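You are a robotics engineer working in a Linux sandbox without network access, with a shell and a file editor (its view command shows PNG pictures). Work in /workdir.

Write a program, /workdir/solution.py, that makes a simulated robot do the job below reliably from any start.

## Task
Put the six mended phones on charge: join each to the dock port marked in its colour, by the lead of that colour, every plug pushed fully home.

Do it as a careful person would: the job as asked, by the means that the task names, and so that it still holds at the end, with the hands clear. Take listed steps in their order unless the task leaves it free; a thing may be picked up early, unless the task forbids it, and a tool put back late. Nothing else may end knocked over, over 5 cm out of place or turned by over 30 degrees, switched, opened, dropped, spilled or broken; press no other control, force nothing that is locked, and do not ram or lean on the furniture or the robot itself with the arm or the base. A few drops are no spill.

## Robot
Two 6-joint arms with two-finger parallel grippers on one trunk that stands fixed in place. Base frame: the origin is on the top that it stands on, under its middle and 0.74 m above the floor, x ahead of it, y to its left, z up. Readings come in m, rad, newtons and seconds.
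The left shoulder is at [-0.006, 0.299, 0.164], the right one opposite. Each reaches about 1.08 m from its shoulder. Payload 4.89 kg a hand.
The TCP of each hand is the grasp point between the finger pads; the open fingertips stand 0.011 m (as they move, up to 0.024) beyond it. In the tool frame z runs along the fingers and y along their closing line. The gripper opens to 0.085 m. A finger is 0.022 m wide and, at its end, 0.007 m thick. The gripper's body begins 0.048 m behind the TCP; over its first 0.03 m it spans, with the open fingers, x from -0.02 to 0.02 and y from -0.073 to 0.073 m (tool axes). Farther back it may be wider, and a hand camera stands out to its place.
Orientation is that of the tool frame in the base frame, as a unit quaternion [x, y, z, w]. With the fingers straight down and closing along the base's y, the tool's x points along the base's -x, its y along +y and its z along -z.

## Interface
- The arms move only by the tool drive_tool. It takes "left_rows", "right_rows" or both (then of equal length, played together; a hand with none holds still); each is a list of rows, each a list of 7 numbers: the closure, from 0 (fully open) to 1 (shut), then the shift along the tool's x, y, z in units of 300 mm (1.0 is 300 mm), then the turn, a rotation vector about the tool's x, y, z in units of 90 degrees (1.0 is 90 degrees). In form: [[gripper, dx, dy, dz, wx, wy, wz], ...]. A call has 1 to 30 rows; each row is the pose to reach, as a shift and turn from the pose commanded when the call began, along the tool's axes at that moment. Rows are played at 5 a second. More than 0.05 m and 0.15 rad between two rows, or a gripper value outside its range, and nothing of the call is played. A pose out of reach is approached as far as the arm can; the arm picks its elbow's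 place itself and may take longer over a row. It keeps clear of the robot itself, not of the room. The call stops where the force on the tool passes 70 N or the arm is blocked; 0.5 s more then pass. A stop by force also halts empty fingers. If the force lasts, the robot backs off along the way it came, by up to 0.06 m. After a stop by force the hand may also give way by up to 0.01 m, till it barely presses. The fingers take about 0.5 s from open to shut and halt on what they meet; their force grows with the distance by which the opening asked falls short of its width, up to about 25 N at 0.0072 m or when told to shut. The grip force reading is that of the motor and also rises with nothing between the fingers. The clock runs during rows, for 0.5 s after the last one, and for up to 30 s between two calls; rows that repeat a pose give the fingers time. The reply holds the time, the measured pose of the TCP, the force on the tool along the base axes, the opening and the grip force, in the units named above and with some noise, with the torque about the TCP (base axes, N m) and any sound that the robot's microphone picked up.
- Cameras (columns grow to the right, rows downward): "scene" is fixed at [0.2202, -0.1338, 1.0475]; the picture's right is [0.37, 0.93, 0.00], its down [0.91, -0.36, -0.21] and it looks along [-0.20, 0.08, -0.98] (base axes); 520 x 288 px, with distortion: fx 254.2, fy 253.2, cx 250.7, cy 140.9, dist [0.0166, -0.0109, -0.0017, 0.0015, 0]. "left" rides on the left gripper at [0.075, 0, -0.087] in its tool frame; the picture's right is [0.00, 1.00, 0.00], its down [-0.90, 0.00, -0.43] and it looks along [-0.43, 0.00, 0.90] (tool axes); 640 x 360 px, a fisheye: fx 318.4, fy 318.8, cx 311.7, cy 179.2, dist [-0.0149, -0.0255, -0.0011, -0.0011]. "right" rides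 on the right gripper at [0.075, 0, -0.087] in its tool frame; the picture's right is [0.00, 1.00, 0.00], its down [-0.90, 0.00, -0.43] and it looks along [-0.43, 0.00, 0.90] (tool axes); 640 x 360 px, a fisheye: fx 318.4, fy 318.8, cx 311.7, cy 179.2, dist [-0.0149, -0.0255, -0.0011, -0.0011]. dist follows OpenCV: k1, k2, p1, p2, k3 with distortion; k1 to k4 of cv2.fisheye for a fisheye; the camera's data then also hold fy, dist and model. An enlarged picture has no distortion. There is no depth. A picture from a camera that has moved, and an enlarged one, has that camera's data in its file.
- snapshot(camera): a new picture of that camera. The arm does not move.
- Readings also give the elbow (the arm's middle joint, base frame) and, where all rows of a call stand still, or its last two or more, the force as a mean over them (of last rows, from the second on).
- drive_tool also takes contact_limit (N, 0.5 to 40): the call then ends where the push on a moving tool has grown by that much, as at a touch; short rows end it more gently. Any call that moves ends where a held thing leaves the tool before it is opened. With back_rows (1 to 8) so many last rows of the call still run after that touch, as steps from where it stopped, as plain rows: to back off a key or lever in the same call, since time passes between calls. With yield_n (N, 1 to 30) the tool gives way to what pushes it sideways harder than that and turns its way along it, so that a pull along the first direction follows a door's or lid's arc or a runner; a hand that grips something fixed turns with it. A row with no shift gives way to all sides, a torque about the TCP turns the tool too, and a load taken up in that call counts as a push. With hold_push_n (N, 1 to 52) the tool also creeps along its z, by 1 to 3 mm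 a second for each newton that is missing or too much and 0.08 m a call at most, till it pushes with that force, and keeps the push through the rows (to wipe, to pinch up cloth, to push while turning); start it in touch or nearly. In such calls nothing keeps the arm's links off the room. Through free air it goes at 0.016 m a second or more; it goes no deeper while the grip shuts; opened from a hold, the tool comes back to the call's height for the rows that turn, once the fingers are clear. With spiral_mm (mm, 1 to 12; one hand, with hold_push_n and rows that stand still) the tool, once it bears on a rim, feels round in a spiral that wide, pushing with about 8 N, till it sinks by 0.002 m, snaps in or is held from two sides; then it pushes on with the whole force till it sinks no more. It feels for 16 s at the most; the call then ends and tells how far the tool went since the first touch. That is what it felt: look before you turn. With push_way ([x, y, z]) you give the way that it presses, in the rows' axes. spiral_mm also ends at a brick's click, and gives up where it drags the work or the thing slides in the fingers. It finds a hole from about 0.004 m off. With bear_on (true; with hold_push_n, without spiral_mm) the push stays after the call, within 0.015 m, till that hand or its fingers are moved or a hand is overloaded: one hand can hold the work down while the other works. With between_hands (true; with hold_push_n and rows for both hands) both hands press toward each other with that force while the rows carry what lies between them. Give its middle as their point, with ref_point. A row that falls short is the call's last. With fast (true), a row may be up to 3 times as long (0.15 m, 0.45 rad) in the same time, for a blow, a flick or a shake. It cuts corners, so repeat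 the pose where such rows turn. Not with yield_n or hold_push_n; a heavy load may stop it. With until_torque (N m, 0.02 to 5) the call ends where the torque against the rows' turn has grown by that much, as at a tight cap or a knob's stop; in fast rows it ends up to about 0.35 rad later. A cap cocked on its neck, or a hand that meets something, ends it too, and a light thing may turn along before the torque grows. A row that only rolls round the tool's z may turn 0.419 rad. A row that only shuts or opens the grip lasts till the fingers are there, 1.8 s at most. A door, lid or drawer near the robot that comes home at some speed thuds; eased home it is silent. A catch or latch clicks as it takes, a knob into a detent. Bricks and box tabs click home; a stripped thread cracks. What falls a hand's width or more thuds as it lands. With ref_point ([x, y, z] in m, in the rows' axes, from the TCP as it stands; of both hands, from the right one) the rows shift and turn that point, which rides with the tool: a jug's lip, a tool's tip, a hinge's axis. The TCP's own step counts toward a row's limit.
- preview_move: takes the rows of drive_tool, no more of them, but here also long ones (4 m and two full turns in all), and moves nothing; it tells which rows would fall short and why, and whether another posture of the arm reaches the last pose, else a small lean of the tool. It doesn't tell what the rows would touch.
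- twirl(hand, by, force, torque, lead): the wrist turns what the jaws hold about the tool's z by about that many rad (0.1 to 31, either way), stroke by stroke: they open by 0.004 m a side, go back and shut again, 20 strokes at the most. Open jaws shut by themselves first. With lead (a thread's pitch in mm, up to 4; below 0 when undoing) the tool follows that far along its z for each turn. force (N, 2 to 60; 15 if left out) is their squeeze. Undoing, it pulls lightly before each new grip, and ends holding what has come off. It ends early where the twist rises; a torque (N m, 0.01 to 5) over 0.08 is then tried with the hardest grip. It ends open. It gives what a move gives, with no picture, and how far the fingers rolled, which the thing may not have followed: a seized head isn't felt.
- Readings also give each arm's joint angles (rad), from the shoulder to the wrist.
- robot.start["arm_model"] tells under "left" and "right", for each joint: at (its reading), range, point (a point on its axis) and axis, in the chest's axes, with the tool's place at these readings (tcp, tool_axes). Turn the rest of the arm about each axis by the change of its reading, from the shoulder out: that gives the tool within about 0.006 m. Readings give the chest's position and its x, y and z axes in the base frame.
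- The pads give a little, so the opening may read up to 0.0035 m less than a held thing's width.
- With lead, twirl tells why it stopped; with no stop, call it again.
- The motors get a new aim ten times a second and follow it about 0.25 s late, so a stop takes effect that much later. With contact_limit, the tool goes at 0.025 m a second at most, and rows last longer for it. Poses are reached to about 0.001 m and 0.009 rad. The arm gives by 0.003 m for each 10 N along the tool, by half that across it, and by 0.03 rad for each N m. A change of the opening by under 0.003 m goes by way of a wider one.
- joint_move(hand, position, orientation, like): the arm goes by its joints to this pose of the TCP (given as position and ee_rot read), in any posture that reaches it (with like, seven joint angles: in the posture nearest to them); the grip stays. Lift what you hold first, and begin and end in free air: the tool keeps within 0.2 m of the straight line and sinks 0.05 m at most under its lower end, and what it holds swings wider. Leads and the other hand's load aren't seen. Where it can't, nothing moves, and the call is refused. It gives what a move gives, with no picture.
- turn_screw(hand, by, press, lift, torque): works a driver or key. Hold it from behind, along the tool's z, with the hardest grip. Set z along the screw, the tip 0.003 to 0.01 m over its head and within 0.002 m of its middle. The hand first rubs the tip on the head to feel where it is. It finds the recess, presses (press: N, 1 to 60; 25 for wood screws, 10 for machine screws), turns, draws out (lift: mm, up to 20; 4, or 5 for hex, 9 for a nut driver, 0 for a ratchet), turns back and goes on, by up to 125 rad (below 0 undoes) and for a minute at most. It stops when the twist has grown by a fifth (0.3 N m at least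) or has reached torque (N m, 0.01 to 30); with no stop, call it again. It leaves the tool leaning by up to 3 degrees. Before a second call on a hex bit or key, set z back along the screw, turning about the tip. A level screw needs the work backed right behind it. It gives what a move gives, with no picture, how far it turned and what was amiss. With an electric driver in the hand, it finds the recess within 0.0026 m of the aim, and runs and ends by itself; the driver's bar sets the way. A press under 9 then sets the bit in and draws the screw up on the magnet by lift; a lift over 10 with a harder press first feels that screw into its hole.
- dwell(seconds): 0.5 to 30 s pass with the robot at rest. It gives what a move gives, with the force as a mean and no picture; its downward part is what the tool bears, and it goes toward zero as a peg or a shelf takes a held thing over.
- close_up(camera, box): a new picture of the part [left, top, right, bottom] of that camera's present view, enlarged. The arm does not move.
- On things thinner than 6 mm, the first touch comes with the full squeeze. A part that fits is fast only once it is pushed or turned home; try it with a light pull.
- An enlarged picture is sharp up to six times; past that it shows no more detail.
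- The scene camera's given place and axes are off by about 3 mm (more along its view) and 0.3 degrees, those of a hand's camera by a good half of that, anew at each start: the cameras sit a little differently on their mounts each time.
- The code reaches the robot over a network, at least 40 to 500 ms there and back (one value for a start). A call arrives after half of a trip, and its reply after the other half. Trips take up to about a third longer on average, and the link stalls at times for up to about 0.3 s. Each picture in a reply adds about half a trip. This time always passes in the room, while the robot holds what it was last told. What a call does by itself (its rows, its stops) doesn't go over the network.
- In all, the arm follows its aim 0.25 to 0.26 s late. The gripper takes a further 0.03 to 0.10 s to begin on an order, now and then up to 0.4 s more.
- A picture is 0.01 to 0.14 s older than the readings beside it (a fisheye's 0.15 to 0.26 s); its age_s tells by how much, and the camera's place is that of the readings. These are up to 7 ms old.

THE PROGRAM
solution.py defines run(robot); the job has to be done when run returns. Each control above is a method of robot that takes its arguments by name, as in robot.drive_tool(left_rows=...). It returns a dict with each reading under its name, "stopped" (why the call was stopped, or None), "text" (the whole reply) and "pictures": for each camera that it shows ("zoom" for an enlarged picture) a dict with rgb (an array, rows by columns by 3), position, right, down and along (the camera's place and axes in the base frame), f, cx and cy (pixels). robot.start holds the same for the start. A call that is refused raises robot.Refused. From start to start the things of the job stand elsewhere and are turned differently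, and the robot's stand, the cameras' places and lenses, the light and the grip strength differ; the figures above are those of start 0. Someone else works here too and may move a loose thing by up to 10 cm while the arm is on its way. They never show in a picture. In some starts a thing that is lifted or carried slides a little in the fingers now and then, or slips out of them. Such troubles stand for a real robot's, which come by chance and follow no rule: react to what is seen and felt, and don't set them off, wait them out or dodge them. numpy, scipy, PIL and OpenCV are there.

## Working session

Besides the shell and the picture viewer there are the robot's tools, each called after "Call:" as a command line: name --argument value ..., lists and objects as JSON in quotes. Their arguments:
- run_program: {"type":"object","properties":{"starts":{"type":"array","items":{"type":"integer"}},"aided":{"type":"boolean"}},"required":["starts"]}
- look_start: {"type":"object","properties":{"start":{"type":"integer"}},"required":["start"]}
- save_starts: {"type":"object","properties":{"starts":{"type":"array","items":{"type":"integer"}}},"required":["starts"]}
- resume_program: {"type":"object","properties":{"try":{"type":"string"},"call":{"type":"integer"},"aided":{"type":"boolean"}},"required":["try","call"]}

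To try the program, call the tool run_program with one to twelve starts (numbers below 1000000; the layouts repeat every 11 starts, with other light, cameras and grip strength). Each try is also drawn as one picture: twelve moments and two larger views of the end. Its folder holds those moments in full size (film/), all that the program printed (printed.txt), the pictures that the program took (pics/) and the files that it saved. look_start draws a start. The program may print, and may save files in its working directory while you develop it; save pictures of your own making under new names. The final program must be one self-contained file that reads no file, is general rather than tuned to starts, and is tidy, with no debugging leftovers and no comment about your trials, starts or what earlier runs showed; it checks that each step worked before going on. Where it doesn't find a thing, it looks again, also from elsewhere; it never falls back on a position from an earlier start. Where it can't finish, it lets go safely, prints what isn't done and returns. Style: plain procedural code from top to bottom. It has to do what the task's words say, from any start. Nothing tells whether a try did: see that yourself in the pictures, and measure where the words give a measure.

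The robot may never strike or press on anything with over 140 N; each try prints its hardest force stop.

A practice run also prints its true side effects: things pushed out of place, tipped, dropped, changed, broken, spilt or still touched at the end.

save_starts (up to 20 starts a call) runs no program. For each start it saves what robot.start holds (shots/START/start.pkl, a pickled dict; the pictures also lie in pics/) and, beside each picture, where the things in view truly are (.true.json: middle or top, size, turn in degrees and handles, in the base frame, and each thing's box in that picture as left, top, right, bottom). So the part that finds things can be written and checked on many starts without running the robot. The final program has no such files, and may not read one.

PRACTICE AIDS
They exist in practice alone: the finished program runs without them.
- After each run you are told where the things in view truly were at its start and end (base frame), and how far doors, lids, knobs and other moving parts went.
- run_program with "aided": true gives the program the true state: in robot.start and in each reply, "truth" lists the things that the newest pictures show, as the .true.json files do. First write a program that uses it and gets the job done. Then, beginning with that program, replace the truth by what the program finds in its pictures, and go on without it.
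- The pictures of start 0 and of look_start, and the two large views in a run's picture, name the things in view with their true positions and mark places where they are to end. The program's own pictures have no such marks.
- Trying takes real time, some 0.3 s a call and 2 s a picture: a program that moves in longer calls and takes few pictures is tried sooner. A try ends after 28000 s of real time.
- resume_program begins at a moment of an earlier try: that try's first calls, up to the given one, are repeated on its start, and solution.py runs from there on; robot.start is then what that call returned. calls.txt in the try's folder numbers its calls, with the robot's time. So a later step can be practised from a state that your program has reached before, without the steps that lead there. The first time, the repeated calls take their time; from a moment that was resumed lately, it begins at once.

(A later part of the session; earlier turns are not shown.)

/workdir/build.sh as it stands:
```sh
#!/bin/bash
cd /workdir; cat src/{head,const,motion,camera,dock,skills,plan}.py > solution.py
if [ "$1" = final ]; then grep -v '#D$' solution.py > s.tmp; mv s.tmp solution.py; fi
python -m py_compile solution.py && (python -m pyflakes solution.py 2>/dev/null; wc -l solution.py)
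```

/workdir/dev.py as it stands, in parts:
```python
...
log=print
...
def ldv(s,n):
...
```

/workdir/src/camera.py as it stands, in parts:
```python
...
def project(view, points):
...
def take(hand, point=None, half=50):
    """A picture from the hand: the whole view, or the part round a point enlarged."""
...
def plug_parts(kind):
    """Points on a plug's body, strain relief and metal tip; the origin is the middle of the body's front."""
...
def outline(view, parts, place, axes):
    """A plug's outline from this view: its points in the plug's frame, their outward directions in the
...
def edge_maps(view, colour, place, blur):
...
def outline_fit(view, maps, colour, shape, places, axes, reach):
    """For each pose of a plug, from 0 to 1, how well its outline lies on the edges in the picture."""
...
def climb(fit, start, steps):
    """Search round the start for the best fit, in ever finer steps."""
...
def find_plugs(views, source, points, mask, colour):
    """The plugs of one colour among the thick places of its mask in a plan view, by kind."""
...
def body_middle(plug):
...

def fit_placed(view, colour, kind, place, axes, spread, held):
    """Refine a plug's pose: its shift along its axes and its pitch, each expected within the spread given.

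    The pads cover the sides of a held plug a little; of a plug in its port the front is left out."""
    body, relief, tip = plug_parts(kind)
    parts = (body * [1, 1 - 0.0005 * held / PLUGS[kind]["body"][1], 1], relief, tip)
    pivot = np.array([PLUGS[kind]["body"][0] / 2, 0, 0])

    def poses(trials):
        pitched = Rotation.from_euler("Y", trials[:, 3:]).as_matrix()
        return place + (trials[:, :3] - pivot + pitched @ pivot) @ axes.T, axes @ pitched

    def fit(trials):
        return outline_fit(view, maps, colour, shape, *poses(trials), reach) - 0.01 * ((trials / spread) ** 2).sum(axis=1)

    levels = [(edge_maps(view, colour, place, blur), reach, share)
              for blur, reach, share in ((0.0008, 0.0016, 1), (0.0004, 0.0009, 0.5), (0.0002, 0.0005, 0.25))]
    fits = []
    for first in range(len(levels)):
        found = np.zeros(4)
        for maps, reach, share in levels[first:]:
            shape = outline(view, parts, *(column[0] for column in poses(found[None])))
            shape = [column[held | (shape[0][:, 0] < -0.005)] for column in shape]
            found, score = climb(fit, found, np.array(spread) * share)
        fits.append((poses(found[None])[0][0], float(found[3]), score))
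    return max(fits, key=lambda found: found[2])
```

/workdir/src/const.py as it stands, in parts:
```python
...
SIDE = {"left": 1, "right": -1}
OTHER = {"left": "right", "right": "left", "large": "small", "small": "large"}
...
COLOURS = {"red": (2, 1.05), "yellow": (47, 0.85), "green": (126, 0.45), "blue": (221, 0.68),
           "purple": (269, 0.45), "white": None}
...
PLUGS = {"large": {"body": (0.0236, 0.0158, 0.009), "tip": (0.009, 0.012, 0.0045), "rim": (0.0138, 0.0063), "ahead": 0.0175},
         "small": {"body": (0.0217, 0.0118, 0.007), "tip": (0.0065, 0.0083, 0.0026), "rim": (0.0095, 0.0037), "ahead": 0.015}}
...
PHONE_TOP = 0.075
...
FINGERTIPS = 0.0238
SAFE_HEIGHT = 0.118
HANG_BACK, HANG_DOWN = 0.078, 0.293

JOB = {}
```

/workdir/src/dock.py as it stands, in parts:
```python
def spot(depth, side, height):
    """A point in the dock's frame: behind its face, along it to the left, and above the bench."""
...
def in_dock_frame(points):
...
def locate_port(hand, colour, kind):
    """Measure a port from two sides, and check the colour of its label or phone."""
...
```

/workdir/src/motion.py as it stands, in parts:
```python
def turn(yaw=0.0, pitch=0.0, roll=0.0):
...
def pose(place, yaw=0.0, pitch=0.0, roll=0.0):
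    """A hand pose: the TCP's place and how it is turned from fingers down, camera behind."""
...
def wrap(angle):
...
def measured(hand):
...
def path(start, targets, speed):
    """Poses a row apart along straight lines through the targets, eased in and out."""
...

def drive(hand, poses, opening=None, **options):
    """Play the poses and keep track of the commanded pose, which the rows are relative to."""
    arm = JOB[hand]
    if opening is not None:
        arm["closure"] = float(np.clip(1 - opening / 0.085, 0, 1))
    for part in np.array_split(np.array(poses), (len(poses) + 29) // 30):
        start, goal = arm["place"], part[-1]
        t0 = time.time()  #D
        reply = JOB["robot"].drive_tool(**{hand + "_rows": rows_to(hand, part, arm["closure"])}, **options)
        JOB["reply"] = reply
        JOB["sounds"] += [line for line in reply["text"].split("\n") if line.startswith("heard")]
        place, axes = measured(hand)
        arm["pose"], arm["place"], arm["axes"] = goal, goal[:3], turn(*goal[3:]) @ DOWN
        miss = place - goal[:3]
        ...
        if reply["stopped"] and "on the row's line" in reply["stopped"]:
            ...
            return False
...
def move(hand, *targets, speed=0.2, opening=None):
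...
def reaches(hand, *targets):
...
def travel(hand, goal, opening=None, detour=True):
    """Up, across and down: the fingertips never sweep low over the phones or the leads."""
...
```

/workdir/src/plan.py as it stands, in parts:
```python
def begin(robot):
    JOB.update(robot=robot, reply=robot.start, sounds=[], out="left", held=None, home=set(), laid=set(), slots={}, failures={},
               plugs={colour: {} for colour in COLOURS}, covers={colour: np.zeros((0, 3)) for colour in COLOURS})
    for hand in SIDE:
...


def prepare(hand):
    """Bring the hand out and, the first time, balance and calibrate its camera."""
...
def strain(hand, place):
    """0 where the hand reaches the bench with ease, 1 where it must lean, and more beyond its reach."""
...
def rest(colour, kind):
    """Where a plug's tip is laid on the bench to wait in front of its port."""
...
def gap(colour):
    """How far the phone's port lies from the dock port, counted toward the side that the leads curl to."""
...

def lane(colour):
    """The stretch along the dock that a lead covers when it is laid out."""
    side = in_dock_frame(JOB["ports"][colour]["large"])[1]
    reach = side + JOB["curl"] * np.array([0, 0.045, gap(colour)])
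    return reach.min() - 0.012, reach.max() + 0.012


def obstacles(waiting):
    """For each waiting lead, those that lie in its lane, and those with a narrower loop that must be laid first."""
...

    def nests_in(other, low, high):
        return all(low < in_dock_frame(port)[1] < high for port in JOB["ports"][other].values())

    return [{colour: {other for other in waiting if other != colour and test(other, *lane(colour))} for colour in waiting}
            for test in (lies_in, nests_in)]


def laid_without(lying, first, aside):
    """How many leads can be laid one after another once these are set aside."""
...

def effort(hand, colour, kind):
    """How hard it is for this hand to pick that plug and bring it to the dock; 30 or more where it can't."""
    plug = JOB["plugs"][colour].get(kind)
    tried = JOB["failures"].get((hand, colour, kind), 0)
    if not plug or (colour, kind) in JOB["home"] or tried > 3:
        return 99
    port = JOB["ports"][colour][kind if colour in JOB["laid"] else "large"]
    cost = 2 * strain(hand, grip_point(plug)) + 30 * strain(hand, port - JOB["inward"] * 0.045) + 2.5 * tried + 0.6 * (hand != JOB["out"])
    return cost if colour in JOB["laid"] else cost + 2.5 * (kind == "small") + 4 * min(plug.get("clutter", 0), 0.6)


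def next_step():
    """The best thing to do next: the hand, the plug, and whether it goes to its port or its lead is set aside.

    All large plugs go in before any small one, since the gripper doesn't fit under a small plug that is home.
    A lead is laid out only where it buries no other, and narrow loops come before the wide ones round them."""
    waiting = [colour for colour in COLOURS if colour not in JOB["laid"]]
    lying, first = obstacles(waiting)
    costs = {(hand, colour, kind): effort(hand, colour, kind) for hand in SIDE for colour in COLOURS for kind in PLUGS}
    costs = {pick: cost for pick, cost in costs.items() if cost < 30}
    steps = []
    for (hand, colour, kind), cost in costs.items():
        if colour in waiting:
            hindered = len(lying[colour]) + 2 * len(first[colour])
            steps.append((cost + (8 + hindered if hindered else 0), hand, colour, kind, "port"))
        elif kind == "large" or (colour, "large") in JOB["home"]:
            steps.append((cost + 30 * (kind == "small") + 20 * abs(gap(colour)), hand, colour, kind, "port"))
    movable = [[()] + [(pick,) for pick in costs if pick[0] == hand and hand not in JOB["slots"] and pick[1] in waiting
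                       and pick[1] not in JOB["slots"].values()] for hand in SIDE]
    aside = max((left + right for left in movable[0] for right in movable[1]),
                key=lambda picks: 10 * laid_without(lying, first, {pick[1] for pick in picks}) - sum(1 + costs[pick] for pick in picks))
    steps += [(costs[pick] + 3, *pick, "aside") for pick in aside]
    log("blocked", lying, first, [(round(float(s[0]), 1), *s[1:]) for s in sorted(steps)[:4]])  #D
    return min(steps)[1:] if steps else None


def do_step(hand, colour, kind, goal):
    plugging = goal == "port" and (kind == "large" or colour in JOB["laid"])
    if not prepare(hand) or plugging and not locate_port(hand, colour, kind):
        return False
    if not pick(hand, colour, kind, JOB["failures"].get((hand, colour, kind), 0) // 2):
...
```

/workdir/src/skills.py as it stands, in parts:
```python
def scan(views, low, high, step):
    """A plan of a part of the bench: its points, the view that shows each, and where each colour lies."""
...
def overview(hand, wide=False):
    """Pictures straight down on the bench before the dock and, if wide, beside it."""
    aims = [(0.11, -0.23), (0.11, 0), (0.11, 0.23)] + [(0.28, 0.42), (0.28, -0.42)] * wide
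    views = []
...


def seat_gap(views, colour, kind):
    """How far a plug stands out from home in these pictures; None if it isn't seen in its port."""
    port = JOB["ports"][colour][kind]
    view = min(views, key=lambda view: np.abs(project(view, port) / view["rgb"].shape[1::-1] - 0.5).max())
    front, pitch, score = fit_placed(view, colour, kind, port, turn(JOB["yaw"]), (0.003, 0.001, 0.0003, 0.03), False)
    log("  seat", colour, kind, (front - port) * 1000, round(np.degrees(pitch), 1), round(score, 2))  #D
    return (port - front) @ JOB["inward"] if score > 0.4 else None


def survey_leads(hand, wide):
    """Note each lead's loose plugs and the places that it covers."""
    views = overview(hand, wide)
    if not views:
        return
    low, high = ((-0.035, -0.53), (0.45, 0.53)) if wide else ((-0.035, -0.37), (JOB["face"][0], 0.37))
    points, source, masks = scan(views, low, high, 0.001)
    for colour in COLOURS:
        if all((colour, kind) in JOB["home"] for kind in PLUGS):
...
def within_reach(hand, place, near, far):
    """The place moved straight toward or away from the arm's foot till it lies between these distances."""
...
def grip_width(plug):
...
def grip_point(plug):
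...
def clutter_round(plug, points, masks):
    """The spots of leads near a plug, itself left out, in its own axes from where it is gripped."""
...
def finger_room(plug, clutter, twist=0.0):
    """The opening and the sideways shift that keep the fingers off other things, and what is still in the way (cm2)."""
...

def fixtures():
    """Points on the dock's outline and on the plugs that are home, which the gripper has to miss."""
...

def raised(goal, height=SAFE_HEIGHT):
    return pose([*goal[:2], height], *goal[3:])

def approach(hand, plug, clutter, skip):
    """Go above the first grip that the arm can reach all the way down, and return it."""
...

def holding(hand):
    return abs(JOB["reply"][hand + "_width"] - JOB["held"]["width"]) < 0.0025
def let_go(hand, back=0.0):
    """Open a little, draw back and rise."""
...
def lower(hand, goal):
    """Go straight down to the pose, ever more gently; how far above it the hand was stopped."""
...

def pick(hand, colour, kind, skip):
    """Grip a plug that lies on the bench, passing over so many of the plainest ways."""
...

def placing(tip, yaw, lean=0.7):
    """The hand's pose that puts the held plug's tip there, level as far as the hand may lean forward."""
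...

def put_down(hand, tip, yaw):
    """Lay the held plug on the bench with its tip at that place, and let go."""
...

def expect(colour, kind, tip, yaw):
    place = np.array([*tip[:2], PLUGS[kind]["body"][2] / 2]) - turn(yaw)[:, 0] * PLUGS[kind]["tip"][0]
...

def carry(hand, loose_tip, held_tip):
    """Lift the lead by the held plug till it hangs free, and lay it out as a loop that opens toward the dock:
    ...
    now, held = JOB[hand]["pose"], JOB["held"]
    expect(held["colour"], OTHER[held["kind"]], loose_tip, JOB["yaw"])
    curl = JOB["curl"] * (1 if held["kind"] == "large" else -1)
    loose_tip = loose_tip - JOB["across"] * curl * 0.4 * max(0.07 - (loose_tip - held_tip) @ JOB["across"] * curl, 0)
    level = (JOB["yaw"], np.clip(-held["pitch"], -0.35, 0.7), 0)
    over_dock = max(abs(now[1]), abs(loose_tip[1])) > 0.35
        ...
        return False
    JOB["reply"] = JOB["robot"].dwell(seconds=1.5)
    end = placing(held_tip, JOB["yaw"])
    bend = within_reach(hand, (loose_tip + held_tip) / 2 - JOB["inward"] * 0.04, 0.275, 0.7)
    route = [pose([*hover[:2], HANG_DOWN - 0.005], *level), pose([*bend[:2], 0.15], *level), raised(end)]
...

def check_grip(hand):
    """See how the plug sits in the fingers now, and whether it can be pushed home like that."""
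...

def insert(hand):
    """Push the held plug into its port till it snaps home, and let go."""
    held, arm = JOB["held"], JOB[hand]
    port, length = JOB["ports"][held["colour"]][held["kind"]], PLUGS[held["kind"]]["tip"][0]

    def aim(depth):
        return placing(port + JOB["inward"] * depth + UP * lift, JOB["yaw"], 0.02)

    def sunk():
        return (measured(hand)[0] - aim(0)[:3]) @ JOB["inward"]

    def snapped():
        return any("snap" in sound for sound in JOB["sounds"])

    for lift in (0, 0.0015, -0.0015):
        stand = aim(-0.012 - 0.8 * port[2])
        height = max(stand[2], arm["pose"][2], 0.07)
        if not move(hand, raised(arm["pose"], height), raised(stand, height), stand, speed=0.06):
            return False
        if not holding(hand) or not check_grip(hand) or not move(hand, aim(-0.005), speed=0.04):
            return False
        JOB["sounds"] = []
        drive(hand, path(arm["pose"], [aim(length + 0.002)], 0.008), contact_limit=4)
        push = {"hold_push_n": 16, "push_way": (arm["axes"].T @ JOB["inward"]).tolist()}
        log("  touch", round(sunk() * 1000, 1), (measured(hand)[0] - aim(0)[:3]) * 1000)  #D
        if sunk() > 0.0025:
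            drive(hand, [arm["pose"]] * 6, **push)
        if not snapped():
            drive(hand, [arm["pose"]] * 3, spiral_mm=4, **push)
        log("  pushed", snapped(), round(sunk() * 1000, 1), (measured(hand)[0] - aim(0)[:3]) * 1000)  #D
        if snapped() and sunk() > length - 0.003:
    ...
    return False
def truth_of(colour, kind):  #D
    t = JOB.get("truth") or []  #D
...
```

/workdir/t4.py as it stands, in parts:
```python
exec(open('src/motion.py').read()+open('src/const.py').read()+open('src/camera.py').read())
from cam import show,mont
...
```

View /workdir/v/a.png

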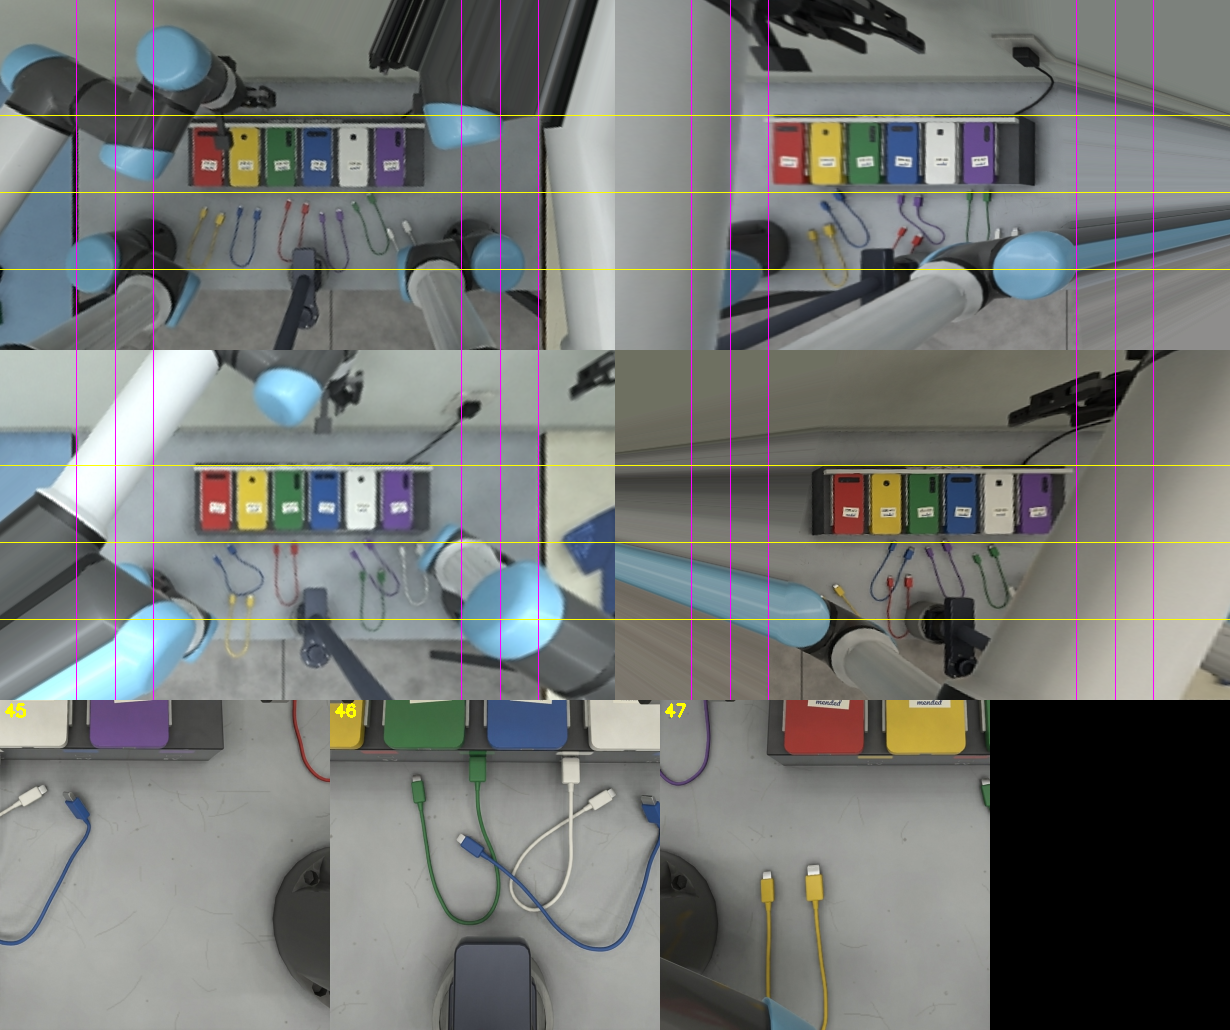

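```bash
cd /workdir && cp -r src src_018 && python - <<'E'
s=open('src/motion.py').read()
s=s.replace('''        JOB["reply"] = reply
        JOB["sounds"] += [line for line in reply["text"].split("\\n") if line.startswith("heard")]
''','''        take_in(reply)
''').replace('''def drive(hand''','''def take_in(reply):
    """Keep the newest readings, and note a plug heard to snap home or to pop out."""
    JOB["reply"] = reply
    for line in reply["text"].split("\\n"):
        JOB["heard"] |= {sound for sound in ("snap", "pop") if line.startswith("heard") and sound in line}


def drive(hand''')
open('src/motion.py','w').write(s)

s=open('src/camera.py').read()
a=s.index('def fit_placed(')
s=s[:a]+'''def fit_seated(view, colour, kind, port, axes):
    """How far a plug stands out of this port, and how well it matches the picture there."""
    parts = plug_parts(kind)
    levels = [(edge_maps(view, colour, port, blur), reach, step) for blur, reach, step in ((0.0005, 0.001, 0.0007), (0.0002, 0.0005, 0.0003))]
    fits = []
    for out in (0, 0.004, 0.008):
        found = np.array([-out, 0])
        for maps, reach, step in levels:
            shape = outline(view, parts, port + axes[:, :2] @ found, axes)
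            shape = [column[shape[0][:, 0] < -0.005] for column in shape]
            found, score = climb(lambda trials: outline_fit(view, maps, colour, shape, port + trials @ axes.T[:2], axes, reach), found, (step, step))
        fits.append((score, -found[0]))
    return max(fits)[::-1]
'''
open('src/camera.py','w').write(s)

s=open('src/const.py').read()
s=s.replace('HANG_BACK, HANG_DOWN = 0.078, 0.293\n','HANG_BACK, HANG_DOWN = 0.078, 0.293\nNO_CLUTTER = (np.zeros((0, 3)), 0)\n')
open('src/const.py','w').write(s)

s=open('src/head.py').read()
s='from itertools import product\n\n'+s
open('src/head.py','w').write(s)

s=open('src/skills.py').read()
def swap(a,b,new):
    global s
    i=s.index(a); j=s.index(b,i); s=s[:i]+new+s[j:]
s=s.replace('[(0.28, 0.42), (0.28, -0.42)]','[(0.28, 0.45), (0.28, -0.45)]').replace('((-0.035, -0.53), (0.45, 0.53))','((-0.035, -0.58), (0.45, 0.58))')
swap('def seat_gap(','def survey_leads(','''def seat_gap(views, colour, kind):
    """How far a plug stands out from home in these pictures; None if it isn't seen in its port."""
    port = JOB["ports"][colour][kind]
    view = min(views, key=lambda view: np.abs(project(view, port) / view["rgb"].shape[1::-1] - 0.5).max())
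    out, score = fit_seated(view, colour, kind, port, turn(JOB["yaw"]))
    log("  seat", colour, kind, round(out * 1000, 1), round(score, 2))  #D
    return out if score > 0.35 else None


def view_from_above(hand, point, span):
    """A close picture of a place in front of the dock, or None if the hand can't get there."""
    if travel(hand, pose(within_reach(hand, [point[0] + 0.05, point[1], 0.17], 0.27, 0.68), 0, 0.15), opening=0.085):
        return take(hand, point, int(span * 1300))
    return None


''')
swap('def fixtures(','def raised(','''def fixtures(home):
    """Points on the dock's outline and on these plugs in their ports, which the gripper has to miss."""
    low, high = JOB["ends"]["right"], JOB["ends"]["left"]
    rim = [(0, side) for side in np.arange(low, high, 0.005)] + [(depth, side) for depth in np.arange(0, 0.2, 0.005) for side in (low, high)]
    points = [spot(depth, side, height) for depth, side in rim for height in (0.005, 0.04, PHONE_TOP)]
    for colour, kind in home:
        length, width, height = PLUGS[kind]["body"]
        corners = [(-depth, side * width / 2, height / 2) for depth in (0.008, 0.016, length) for side in (-1, 1)] + [(-length - 0.008, 0, 0.002)]
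        points += list(JOB["ports"][colour][kind] + corners @ turn(JOB["yaw"]).T)
    return np.array(points)


def clearance(points, tips, axes, opening):
    """How far these points stay from the fingers, their links and the gripper's body."""
    along, across, above = ((points - tips) @ axes).T
    links = np.maximum(np.abs(along) - np.interp(above, [0.015, 0.019], [0.011, 0.0135]),
                       np.abs(across) - np.interp(above, [0, 0.019, 0.047, 0.093], [*(opening / 2 + np.array([0.008, 0.013, 0.03])), 0.068]))
    body = np.maximum(np.abs(along) - np.interp(above, [0.048, 0.06, 0.08, 0.095], [0.011, 0.02, 0.02, 0.04]), np.abs(across) - opening / 2 - 0.012)
    return np.maximum(np.minimum(links, body), -above).min()


def grasps(plug, clutter, home):
    """Ways to grip a plug that keep the gripper off the dock and the plugs in it, the plainest first:
    pose and opening. Fingers that are set a little askew turn the plug into line as they shut."""
    points = fixtures(home)
    floor = plug["place"][2] - PLUGS[plug["kind"]]["body"][1 if plug["roll"] else 2] / 2
    for pitch, roll in ((0, 0), (-0.15, 0), (0.15, 0), (-0.3, 0), (0.3, 0), (0, 0.1), (0, -0.1), (-0.45, 0), (0.6, 0)):
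        ways = []
        for twist in (0, 0.15, -0.15, 0.3, -0.3, 0.45, -0.45):
            blocked, opening, shift = finger_room(plug, clutter, twist)
            axes = turn(plug["yaw"] + twist, pitch, roll)
            tips = grip_point(plug) + axes[:, 1] * shift
            tips[2] = floor + 0.0003 + 0.011 * abs(np.sin(pitch)) + opening / 2 * abs(np.sin(roll))
            room = clearance(points, tips, axes, opening)
            if room > 0.002:
                cost = abs(twist) + 2 * blocked - 100 * min(room, 0.005)
                ways.append((cost, pose(tips + axes[:, 2] * FINGERTIPS, plug["yaw"] + twist, pitch, roll), opening))
        if ways:
            yield min(ways, key=lambda way: way[0])[1:]


''')
swap('def approach(','def holding(','''def approach(hand, colour, plug, clutter):
    """Go above the plainest grip that the arm can reach all the way down, and return it.
    Every second failure with this plug rules out one more."""
    now, skip = JOB[hand]["pose"], JOB["failures"].get((hand, colour, plug["kind"]), 0) // 2
    ways = list(grasps(plug, clutter, JOB["home"] - {(colour, plug["kind"])}))
    for goal, opening in ways[skip:] + ways[:skip]:
        goal[3] = wrap(goal[3] + 1.2 * SIDE[hand]) - 1.2 * SIDE[hand]
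        if reaches(hand, raised(now, max(now[2], SAFE_HEIGHT)), raised(goal), goal):
            return (goal, opening) if travel(hand, raised(goal), opening) else None
    log("  no reach", len(ways))  #D
    return None


def find_near(view, colour, kind, guess, span):
    """Find a plug again in a close picture: its pose and what lies round it."""
    points, source, masks = scan([view], guess[:2] - span, guess[:2] + span, 0.0005)
    plug = find_plugs([view], source, points, masks[colour], colour).get(kind)
    return plug and (plug, clutter_round(plug, points, masks))


''')
swap('def pick(','def placing(','''def seize(hand, colour, plug, goal):
    """Go down round the plug and shut the fingers on it."""
    short = lower(hand, goal)
    log("  short", round(short * 1000, 1))  #D
    if short < 0.004:
        place = measured(hand)[0]
        drive(hand, [JOB[hand]["pose"]] * 3, 0)
        offset = turn(*goal[3:]).T @ (grip_point(plug) - place) * [1, 0, 1] + turn(0, -goal[4])[:, 0] * PLUGS[plug["kind"]]["ahead"]
        JOB["held"] = {"colour": colour, "kind": plug["kind"], "width": grip_width(plug), "roll": plug["roll"], "offset": offset, "pitch": -goal[4]}
        if holding(hand):
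            return True
    let_go(hand)
    return False


def pick(hand, colour, kind):
    """Look at a plug that lies on the bench from close above, grip it and lift it."""
    plug = JOB["plugs"][colour][kind]
    grip = approach(hand, colour, plug, NO_CLUTTER)
    for _ in range(4):
        if not grip:
            return False
        seen_from, guess = JOB[hand]["pose"], body_middle(plug)
        for span in (0.04, 0.115):
            seen = find_near(take(hand, guess, int(span * 1500)), colour, kind, guess, span)
            if seen:
                break
        else:
            del JOB["plugs"][colour][kind]
            return False
        plug, clutter = seen
        log("  look", colour, kind, np.round(body_middle(plug) * 1000, 1), round(np.degrees(plug["yaw"]), 1), plug["roll"], round(plug["score"], 2), finger_room(plug, clutter), truth_of(colour, kind))  #D
        JOB["plugs"][colour][kind] = plug
        grip = approach(hand, colour, plug, clutter)
        if grip and np.linalg.norm(body_middle(plug) - guess) < 0.015 and abs(grip[0][3] - seen_from[3]) < 0.5:
            return seize(hand, colour, plug, grip[0]) and move(hand, raised(grip[0], grip[0][2] + 0.02), speed=0.05) and holding(hand)
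    return False


def seated(colour, kind):
    place = JOB["ports"][colour][kind] - JOB["inward"] * JOB["ajar"].get((colour, kind), 0)
    return {"kind": kind, "place": place, "yaw": JOB["yaw"], "roll": 0.0}


def unplug(hand, colour, kind):
    """Grip a plug in its port and draw it out."""
    plug = seated(colour, kind)
    grip = approach(hand, colour, plug, NO_CLUTTER)
    if not grip or not seize(hand, colour, plug, grip[0]):
        return False
    JOB["home"].remove((colour, kind))
    JOB["ajar"].pop((colour, kind), None)
    return draw_back(hand, 0.022) and holding(hand)


def draw_back(hand, distance):
    """Move straight away from the dock; a pop heard on the way is that of the held plug."""
    heard = set(JOB["heard"])
    clear = move(hand, JOB[hand]["pose"] - pose(JOB["inward"] * distance), speed=0.02)
    JOB["heard"] = heard
    return clear


''')
swap('def put_down(','def expect(','''def put_down(hand, tip, spare=0.0):
    """Lay the held plug on the bench with its tip at that place, and let go. One that may have turned in the
    fingers is given room to spare underneath, so that its cable isn't kinked."""
    held = JOB["held"]
    goal = placing(np.array([*tip[:2], PLUGS[held["kind"]]["body"][2] / 2 + 0.001]), JOB["yaw"])
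    goal[2] = max(goal[2], FINGERTIPS + 0.001) + spare
    if held["roll"]:
        goal += pose([0, 0, 0.008], roll=0.7)
    if move(hand, raised(goal, max(min(JOB[hand]["pose"][2], SAFE_HEIGHT), goal[2] + 0.02)), speed=0.08):
        lower(hand, goal)
    expect(held["colour"], held["kind"], tip)
    let_go(hand)


''')
swap('def expect(','def carry(','''def expect(colour, kind, tip):
    place = np.array([*tip[:2], PLUGS[kind]["body"][2] / 2]) - JOB["inward"] * PLUGS[kind]["tip"][0]
    JOB["plugs"][colour][kind] = {"kind": kind, "place": place, "yaw": JOB["yaw"], "roll": 0.0}


''')
s=s.replace('''    expect(held["colour"], OTHER[held["kind"]], loose_tip, JOB["yaw"])
    curl = JOB["curl"] * (1 if held["kind"] == "large" else -1)
    loose_tip = loose_tip - JOB["across"] * curl * 0.4 * max(0.07 - (loose_tip - held_tip) @ JOB["across"] * curl, 0)
''','''    expect(held["colour"], OTHER[held["kind"]], loose_tip)
    curl = JOB["across"] * JOB["curl"] * (1 if held["kind"] == "large" else -1)
    loose_tip = loose_tip - JOB["inward"] * 0.022 - curl * np.interp((loose_tip - held_tip) @ curl, [-0.04, 0.04, 0.07], [0.046, 0.027, 0])
''').replace('JOB["reply"] = JOB["robot"].dwell(seconds=1.5)','take_in(JOB["robot"].dwell(seconds=1.5))').replace('(loose_tip + held_tip) / 2 - JOB["inward"] * 0.04','(loose_tip + held_tip) / 2 - JOB["inward"] * 0.03')
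swap('def check_grip(','def truth_of(','''def insert(hand):
    """Feel the held plug into its port, push it till it snaps home, and let go."""
    held, arm = JOB["held"], JOB[hand]
    port, length = JOB["ports"][held["colour"]][held["kind"]], PLUGS[held["kind"]]["tip"][0]

    def aim(depth):
        return placing(port + JOB["inward"] * depth, JOB["yaw"], 0.02)

    def push(force, rows, **options):
        drive(hand, [arm["pose"]] * rows, hold_push_n=force, push_way=(arm["axes"].T @ JOB["inward"]).tolist(), **options)
        log("  pushed", force, "snap" in JOB["heard"], np.round((measured(hand)[0] - aim(0)[:3]) * 1000, 1))  #D
        return "snap" in JOB["heard"]

    stand = aim(-0.012 - 0.8 * port[2])
    height = max(stand[2], arm["pose"][2], 0.07)
    if not move(hand, raised(arm["pose"], height), raised(stand, height), stand, aim(-0.008), speed=0.06) or not holding(hand):
        return False
    take(hand, port - JOB["inward"] * 0.025, 75); log("  grip", truth_of(held["colour"], held["kind"]), np.round(arm["axes"].T @ (np.array((truth_of(held["colour"], held["kind"]) or [[port]])[0][0]) - port) * 1000, 1))  #D
    JOB["heard"].discard("snap")
    drive(hand, path(arm["pose"], [aim(length)], 0.008), contact_limit=4)
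    log("  touch", np.round((measured(hand)[0] - aim(0)[:3]) * 1000, 1))  #D
    home = "snap" in JOB["heard"] or push(8, 3, spiral_mm=4)
    if not home and "sank" in (JOB["reply"]["stopped"] or ""):
        home = push(17, 7) or push(25, 7)
    if home:
        let_go(hand, 0.004)
    else:
        draw_back(hand, 0.02)
    return home
''')
open('src/skills.py','w').write(s)

s=open('src/plan.py').read()
s=s.replace('''sounds=[], out="left", held=None, home=set(), laid=set(), slots={}, failures={},
''','''heard=set(), out="left", held=None, home=set(), ajar={}, laid=set(), slots={},
               failures={}, lays={colour: 0 for colour in COLOURS},
''')
swap('def lane(','def obstacles(','''def lane(colour):
    """The stretch along the dock that a lead covers while it is laid out."""
    side = in_dock_frame(JOB["ports"][colour]["large"])[1]
    reach = side + JOB["curl"] * np.array([-0.005, 0.05, gap(colour) if gap(colour) > 0 else gap(colour) - 0.03])
    return reach.min() - 0.012, reach.max() + 0.012


''')
s=s.replace('''    def nests_in(other, low, high):
        return all(low < in_dock_frame(port)[1] < high for port in JOB["ports"][other].values())

    return [{colour: {other for other in waiting if other != colour and test(other, *lane(colour))} for colour in waiting}
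            for test in (lies_in, nests_in)]
''','''    def nests_in(other, low, high):
        return all(low < in_dock_frame(port)[1] < high for port in JOB["ports"][other].values())

    return [{colour: {other for other in waiting if other != colour and test(other, *lane(colour))} for colour in waiting}
            for test in (lies_in, nests_in)]
''')
i=s.index('def effort(')
s=s[:i]+'''def effort(hand, colour, kind):
    """How hard it is for this hand to take that plug and bring it to the dock; 30 or more where it can't or needn't."""
    waiting, tried = colour not in JOB["laid"], JOB["failures"].get((hand, colour, kind), 0)
    if (colour, kind) in JOB["home"]:
        plug = seated(colour, kind) if waiting or (colour, kind) in JOB["ajar"] else None
    else:
        plug = None if waiting and (colour, OTHER[kind]) in JOB["home"] else JOB["plugs"][colour].get(kind)
    if not plug or tried > 3:
        return 99
    port = JOB["ports"][colour]["large" if waiting else kind]
    cost = 2 * strain(hand, grip_point(plug)) + 30 * strain(hand, port - JOB["inward"] * 0.045) + 2.5 * tried + 0.6 * (hand != JOB["out"])
    return cost + waiting * (2.5 * (kind == "small") + 4 * min(plug.get("clutter", 0), 0.6))


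def free_slots(hand):
    """The places beside the dock, on this hand's side, where a lead can be set aside."""
    return [slot for slot in range(2) if (hand, slot) not in JOB["slots"]]


def to_set_aside(costs, lying, first):
    """The cheapest picks whose leads, once set aside, let the most leads be laid without burying another."""
    def worth(choice):
        picks = [pick for pick in choice if pick]
        counts = {hand: sum(pick[0] == hand for pick in picks) for hand in SIDE}
        if any(counts[hand] > len(free_slots(hand)) for hand in SIDE):
            return -np.inf
        far = sum(sum(free_slots(hand)[:counts[hand]]) for hand in SIDE)
        return 20 * laid_without(lying, first, {pick[1] for pick in picks}) - sum(2 + costs[pick] for pick in picks) - 2 * far

    options = [[None] + [min(picks, key=costs.get) for hand in SIDE if (picks := [pick for pick in costs if pick[:2] == (hand, colour)])]
               for colour in lying if colour not in JOB["slots"].values()]
    return [pick for pick in max(product(*options), key=worth) if pick]


def next_step():
    """The best thing to do next: the hand, the plug, and whether it goes to its port or its lead is set aside.

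    All large plugs go in before any small one, since the gripper hardly fits under a small plug that is home.
    A lead is laid out only where it buries no other, and narrow loops come before the wide ones round them."""
    waiting = [colour for colour in COLOURS if colour not in JOB["laid"]]
    lying, first = obstacles(waiting)
    costs = {pick: cost for pick in product(SIDE, COLOURS, PLUGS) if (cost := effort(*pick)) < 30}
    steps = [(costs[pick] + 3, *pick, "aside") for pick in to_set_aside(costs, lying, first)]
    for (hand, colour, kind), cost in costs.items():
        if colour in waiting:
            hindered = len(lying[colour]) + 2 * len(first[colour])
            steps.append((cost + (20 + 3 * hindered if hindered else 0), hand, colour, kind, "port"))
        else:
            steps.append((cost + (kind == "small") * (80 + 60 * abs(gap(colour)) + 20 * ((colour, "large") not in JOB["home"])), hand, colour, kind, "port"))
    log("blocked", lying, first, [(round(float(s[0]), 1), *s[1:]) for s in sorted(steps)[:4]])  #D
    return min(steps)[1:] if steps else None


def lay_loose(hand, middle):
    """Lay the held lead out as a narrow loop round that place, with both its plugs on the bench."""
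    half = JOB["across"] * JOB["curl"] * (0.022 if JOB["held"]["kind"] == "small" else -0.022)
    if not carry(hand, middle - half, middle + half):
        return False
    put_down(hand, middle + half)
    return True


def do_step(hand, colour, kind, goal):
    laid = colour in JOB["laid"]
    plugging = goal == "port" and (kind == "large" or laid)
    if not prepare(hand) or plugging and not locate_port(hand, colour, kind):
        return False
    if not (unplug if (colour, kind) in JOB["home"] else pick)(hand, colour, kind):
        return False
    JOB["slots"] = {slot: lead for slot, lead in JOB["slots"].items() if lead != colour}
    if goal == "aside":
        slot = free_slots(hand)[0]
        if not lay_loose(hand, spot(0.145, JOB["ends"][hand] + (0.09 + 0.105 * slot) * SIDE[hand], 0)):
            return False
        JOB["slots"][hand, slot] = colour
        return True
    if not laid:
        if not plugging or JOB["held"]["roll"]:
            return lay_loose(hand, spot(-0.06, np.mean(lane(colour)), 0))
        shift = turn(2.1 * JOB["lays"][colour])[:, 0] * 0.008 * (JOB["lays"][colour] > 0)
        if not carry(hand, rest(colour, "small") + shift, rest(colour, "large")):
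            return False
        JOB["laid"].add(colour)
        JOB["lays"][colour] += 1
    if JOB["held"]["roll"] or not insert(hand):
        return False
    JOB["home"].add((colour, kind))
    return True


def recover(hand):
    """After a step that failed: lay down what is still held in front of the dock, and rise."""
    if JOB["held"] and JOB["reply"][hand + "_width"] > 0.002:
        now = JOB[hand]["pose"]
        if now[2] > SAFE_HEIGHT:
            move(hand, pose(within_reach(hand, [0.17, np.clip(now[1], -0.2, 0.2), now[2]], 0.28, 0.66), *now[3:]), speed=0.1)
        put_down(hand, spot(-0.05, in_dock_frame(JOB[hand]["pose"][:3])[1], 0), 0.018)
    elif JOB["held"]:
        let_go(hand)


def note_curl():
    """Which side of its large plug a lead's small plug lies on."""
    sides = [(plugs["small"]["place"] - plugs["large"]["place"]) @ turn(plugs["large"]["yaw"])[:, 1]
             for plugs in JOB["plugs"].values() if len(plugs) == 2]
    JOB["curl"] = -1 if np.sum(np.sign(sides)) < 0 else 1


def review(hand):
    """A lead has to be laid anew if the plug that is due can't be gripped as it lies, even on a closer look."""
    def handy(plug):
        home = JOB["home"] | {(other, "large") for other in COLOURS if kind == "small"}
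        return plug and not plug["roll"] and any(grasps(plug, NO_CLUTTER, home))

    for colour in sorted(JOB["laid"]):
        kind = next((kind for kind in PLUGS if (colour, kind) not in JOB["home"]), None)
        if not kind:
            continue
        plug = JOB["plugs"][colour].get(kind)
        if not handy(plug):
            guess = body_middle(plug) if plug else rest(colour, kind)
            view = view_from_above(hand, guess, 0.07)
            seen = view and find_near(view, colour, kind, guess, 0.07)
            if seen:
                plug = JOB["plugs"][colour][kind] = seen[0]
        tried = [(arm, colour, kind) for arm in SIDE]
        if JOB["lays"][colour] < 4 and (not handy(plug) or sum(JOB["failures"].get(pick, 0) for pick in tried) > 3):
            log("  note: lay anew", colour, kind, plug and (np.round(body_middle(plug) * 1000).tolist(), round(np.degrees(plug["yaw"])), plug["roll"]))  #D
            JOB["laid"].remove(colour)
            JOB["failures"] = {pick: count for pick, count in JOB["failures"].items() if pick not in tried}


def check_seats(hand):
    """Look at every plug that went in, closely where in doubt, and note those that have come out."""
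    JOB["heard"].discard("pop")
    views = overview(hand)
    for colour, kind in sorted(JOB["home"] if views else []):
        out = seat_gap(views, colour, kind)
        if out is None or out > 0.002:
            view = view_from_above(hand, JOB["ports"][colour][kind] - JOB["inward"] * 0.015, 0.045)
            out = seat_gap([view], colour, kind) if view else out
            log("  note: seat", colour, kind, out)  #D
        if out is None:
            JOB["home"].remove((colour, kind))
        elif out > 0.002:
            JOB["ajar"][colour, kind] = out


def lost():
    """The leads with no plug in a port and none found on the bench."""
    return [colour for colour in COLOURS if not JOB["plugs"][colour] and not any((colour, kind) in JOB["home"] for kind in PLUGS)]


def work():
    """Step by step, with a new look at the bench before each, till nothing is left that can be done."""
    checks = 0
    for _ in range(70):
        if "pop" in JOB["heard"]:
            check_seats(JOB["out"])
        if len(JOB["home"]) < 12:
            survey_leads(JOB["out"], False)
            if lost():
                survey_leads(JOB["out"], True)
            if "curl" not in JOB:
                note_curl()
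            review(JOB["out"])
        step = next_step()
        log("STEP", step, "lost", lost(), "t", JOB["reply"]["t"])  #D
        if step:
            done = do_step(*step)
            log("DONE" if done else "FAILED", step)  #D
            if not done:
                JOB["failures"][step[:3]] = JOB["failures"].get(step[:3], 0) + 1
                recover(step[0])
            if sum(JOB["failures"].values()) > 7: return  #D
            continue
        check_seats(JOB["out"])
        checks += 1
        if len(JOB["home"]) == 12 and not JOB["ajar"] or checks > 2:
            return


def run(robot):
    begin(robot)
    if prepare("left"):
        work()
    now = JOB[JOB["out"]]["pose"]
    move(JOB["out"], raised(now, max(now[2], 0.2)), pose([0.25, 0.1 * SIDE[JOB["out"]], 0.3]), opening=0.085)
    missing = [f"{colour} {kind} plug" for colour, kind in product(COLOURS, PLUGS) if (colour, kind) not in JOB["home"] - set(JOB["ajar"])]
    print("Not pushed home: " + ", ".join(missing) if missing else "All six phones are on charge.")
'''
open('src/plan.py','w').write(s)
E
./build.sh; cat > t11.py <<'E'
from dev import *
import re,sys,dev
# seat check on the last overview of runs
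for run in sys.argv[1:]:
    d=sorted(glob.glob('/workdir/runs/'+run+'*'))[0]; L=open(d+'/log.txt').read()
    n=len(glob.glob(d+'/v*.pkl')); views=[ldv(run,k) for k in (n-2,n-1,n)]
    ports={}
    for m in re.finditer(r'  port (\w+) (\w+) \[\s*(\S+)\s+(\S+)\s+(\S+)',L): ports[m[1],m[2]]=np.array([float(x) for x in m.groups()[2:]])/1000
    out=[]
    for (c,k),port in sorted(ports.items()):
        view=min(views,key=lambda view: np.abs(project(view,port)/view["rgb"].shape[1::-1]-0.5).max())
        o,s=fit_seated(view,c,k,port,np.eye(3)); out.append('%s%s %.1f/%.2f'%(c[0],k[0],o*1000,s))
    print(run[4:],*out)
E
python t11.py 018_start{0,1,2,3,4,5,6,7,8,9,10}
```

```text
1188 solution.py
start0 bl 1.9/0.35 bs 1.5/0.58 gl 1.1/0.65 gs 1.3/0.67 pl 0.2/0.59 ps 0.8/0.01 rl 2.1/0.56 rs 1.0/0.65 wl 0.2/0.93 ws 1.4/0.85 yl 1.8/0.49 ys 1.9/0.58
start1 bl 1.1/0.70 bs -0.5/0.73 gl -0.8/0.70 gs 10.3/0.16 pl 0.4/0.64 ps 0.2/0.70 rl -0.2/0.60 rs -0.9/0.72 wl 0.1/0.96 ws 11.5/0.06 yl -0.4/0.54 ys -0.4/0.60
start2 bl -2.4/0.00 bs -1.0/0.00 gl 0.8/0.71 gs 2.2/0.71 pl 1.2/0.64 ps 0.8/0.68 rl -0.1/0.58 rs -0.9/0.71 wl 0.8/0.93 ws 6.3/0.01 yl 0.2/0.51 ys 0.9/0.60
start3 bl -0.2/0.69 bs -0.7/0.71 gl -0.0/0.71 gs -0.1/0.71 pl -0.3/0.62 ps -0.5/0.68 rl 0.2/0.60 rs 0.6/0.66 wl 0.1/0.93 ws -0.5/0.93 yl -0.4/0.53 ys -0.1/0.58
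start4 bl -0.7/0.69 bs -1.0/0.72 gl -0.1/0.71 gs -0.8/0.71 pl -0.8/0.63 ps 0.7/0.00 rl 0.0/0.59 rs -0.5/0.72 wl -0.6/0.95 ws 4.2/0.07 yl 0.0/0.54 ys 2.8/0.00
start5 bl -0.2/0.66 bs -0.8/0.70 gl 1.1/0.69 gs 0.2/0.68 pl -0.2/0.61 ps 7.0/0.00 rl 0.8/0.57 rs 0.7/0.69 wl 0.1/0.94 ws 4.6/0.08 yl 1.4/0.53 ys 2.5/0.60
start6 bl 1.3/0.35 bs -0.8/0.70 gl 0.2/0.71 gs 0.3/0.71 pl 0.3/0.62 ps 7.6/0.00 rl 0.2/0.60 rs 0.2/0.70 wl -0.2/0.94 ws 0.2/0.88 yl 0.1/0.49 ys 5.5/0.00
start7 bl 1.6/0.62 gl 0.6/0.67 gs 12.5/0.15 pl -0.7/0.60 ps -0.4/0.66 rl 1.8/0.49 wl 1.3/0.92 ws 1.3/0.89 yl 1.4/0.51 ys 4.9/0.00
start8 bl 5.0/0.00 gl 0.4/0.69 gs -0.6/0.70 pl -0.1/0.63 ps -0.5/0.69 rl 1.1/0.38 rs 0.4/0.71 wl 1.0/0.94 ws 1.6/0.93 yl 1.1/0.50 ys 1.4/0.58
start9 bl -0.2/0.66 bs -0.7/0.68 gl -0.5/0.67 gs 1.2/0.69 pl 0.6/0.60 ps 6.9/0.00 rl 0.1/0.57 rs 6.1/0.00 wl 0.2/0.91 ws 10.8/0.20 yl 3.5/0.32 ys 10.1/0.00
start10 bl 1.4/0.66 bs 1.5/0.71 gl -0.5/0.67 gs -0.1/0.70 pl -0.3/0.61 ps -1.0/0.68 rl 2.8/0.55 rs 1.1/0.69 wl -0.2/0.94 ws -0.4/0.95 yl 1.9/0.52 ys 0.6/0.58
```

```bash
cd /workdir && python - <<'E'
s=open('src/plan.py').read()
s=s.replace('''        out = seat_gap(views, colour, kind)
        if out is None or out > 0.002:
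''','''        out = seat_gap(views, colour, kind)
        if len(JOB["home"]) == 12: out = None  #D
        if out is None or out > 0.002:
''').replace('elif out > 0.002:','elif out > 0.003:').replace('''            log("  note: seat", colour, kind, out)  #D\n''','''            if out is None or out > 0.003: log("  note: seat", colour, kind, out)  #D\n''')
open('src/plan.py','w').write(s)
E
./build.sh; cat > fl.py <<'E'
import sys,glob,re
# one line per step
for d in sorted(glob.glob('/workdir/runs/'+sys.argv[1]+'*')):
    allsteps=len(sys.argv)>2; out=[]; cur=None; v=0; seq=[]; T=0
    for l in open(d+'/log.txt'):
        l=re.sub(r'np.float64\(([-0-9.]{1,5})[0-9e-]*\)',r'\1',l.rstrip())
        if l.startswith('    view'): v=int(l.split()[1])
        elif l.startswith('STEP'):
            m=re.findall(r"'(\w+)'",l); cur=['v%d'%v, ' '.join(m) ]; T=l.split()[-1]
            if 'None' in l: cur=None
        elif l.startswith('  look'):
            m=re.match(r'  look \w+ \w+ \[\s*(\S+)\s+(\S+)\s+\S+\s*\] (\S+) (\S+) (\S+) \((\S+),.*?\) (.*)',l); cur.append('v%d (%.0f,%.0f,%.0f°%s s%s c%s)'%(v,float(m[1]),float(m[2]),float(m[3]),' SIDE' if float(m[4]) else '',m[5],m[6]))
        elif l.startswith(('  short','  no reach','  note')): (cur or out).append(l.strip() if cur else '  v%d'%v+l)
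        elif l.startswith('  grip'): m=re.search(r', (\d+)\)\]',l); cur.append('v%d tilt %s'%(v,m and m[1]))
        elif l.startswith(('  touch','  pushed')): cur.append(re.sub(r'\s+',' ',l).replace('[ ','[').replace('pushed','p').replace('False','-').replace('True','snap').strip())
        elif 'heard' in l and 'snap' not in l: (cur or out).append('v%d '%v+l[l.index("['"):][:70])
        elif 'stopped' in l and 'changed by' not in l and 'sank' not in l and cur: cur.append(l[l.index('stopped'):][:90])
        elif l.startswith(('DONE','FAILED')):
            m=re.findall(r"'(\w+)'",l); seq.append(m[0][0].upper()+m[1][0]+m[2][0]+('' if m[3]=='port' else '>')+('!' if l[0]=='F' else ''))
            odd=l[0]=='F' or any('heard' in c or 'stopped' in c or 'p 25' in c or 'note' in c for c in cur) or any(c.startswith('short') and float(c.split()[1])>2.5 for c in cur)
            if odd or allsteps: out.append('  '+l[0]+' '+' | '.join(cur))
            cur=None
    print(d.split('/')[-1],' '.join(seq),'t',T,'|',open(d+'/printed.txt').read().strip()[-150:] if glob.glob(d+'/printed.txt') else '')
    if out: print('\n'.join(out))
E
```

```text
1189 solution.py
```

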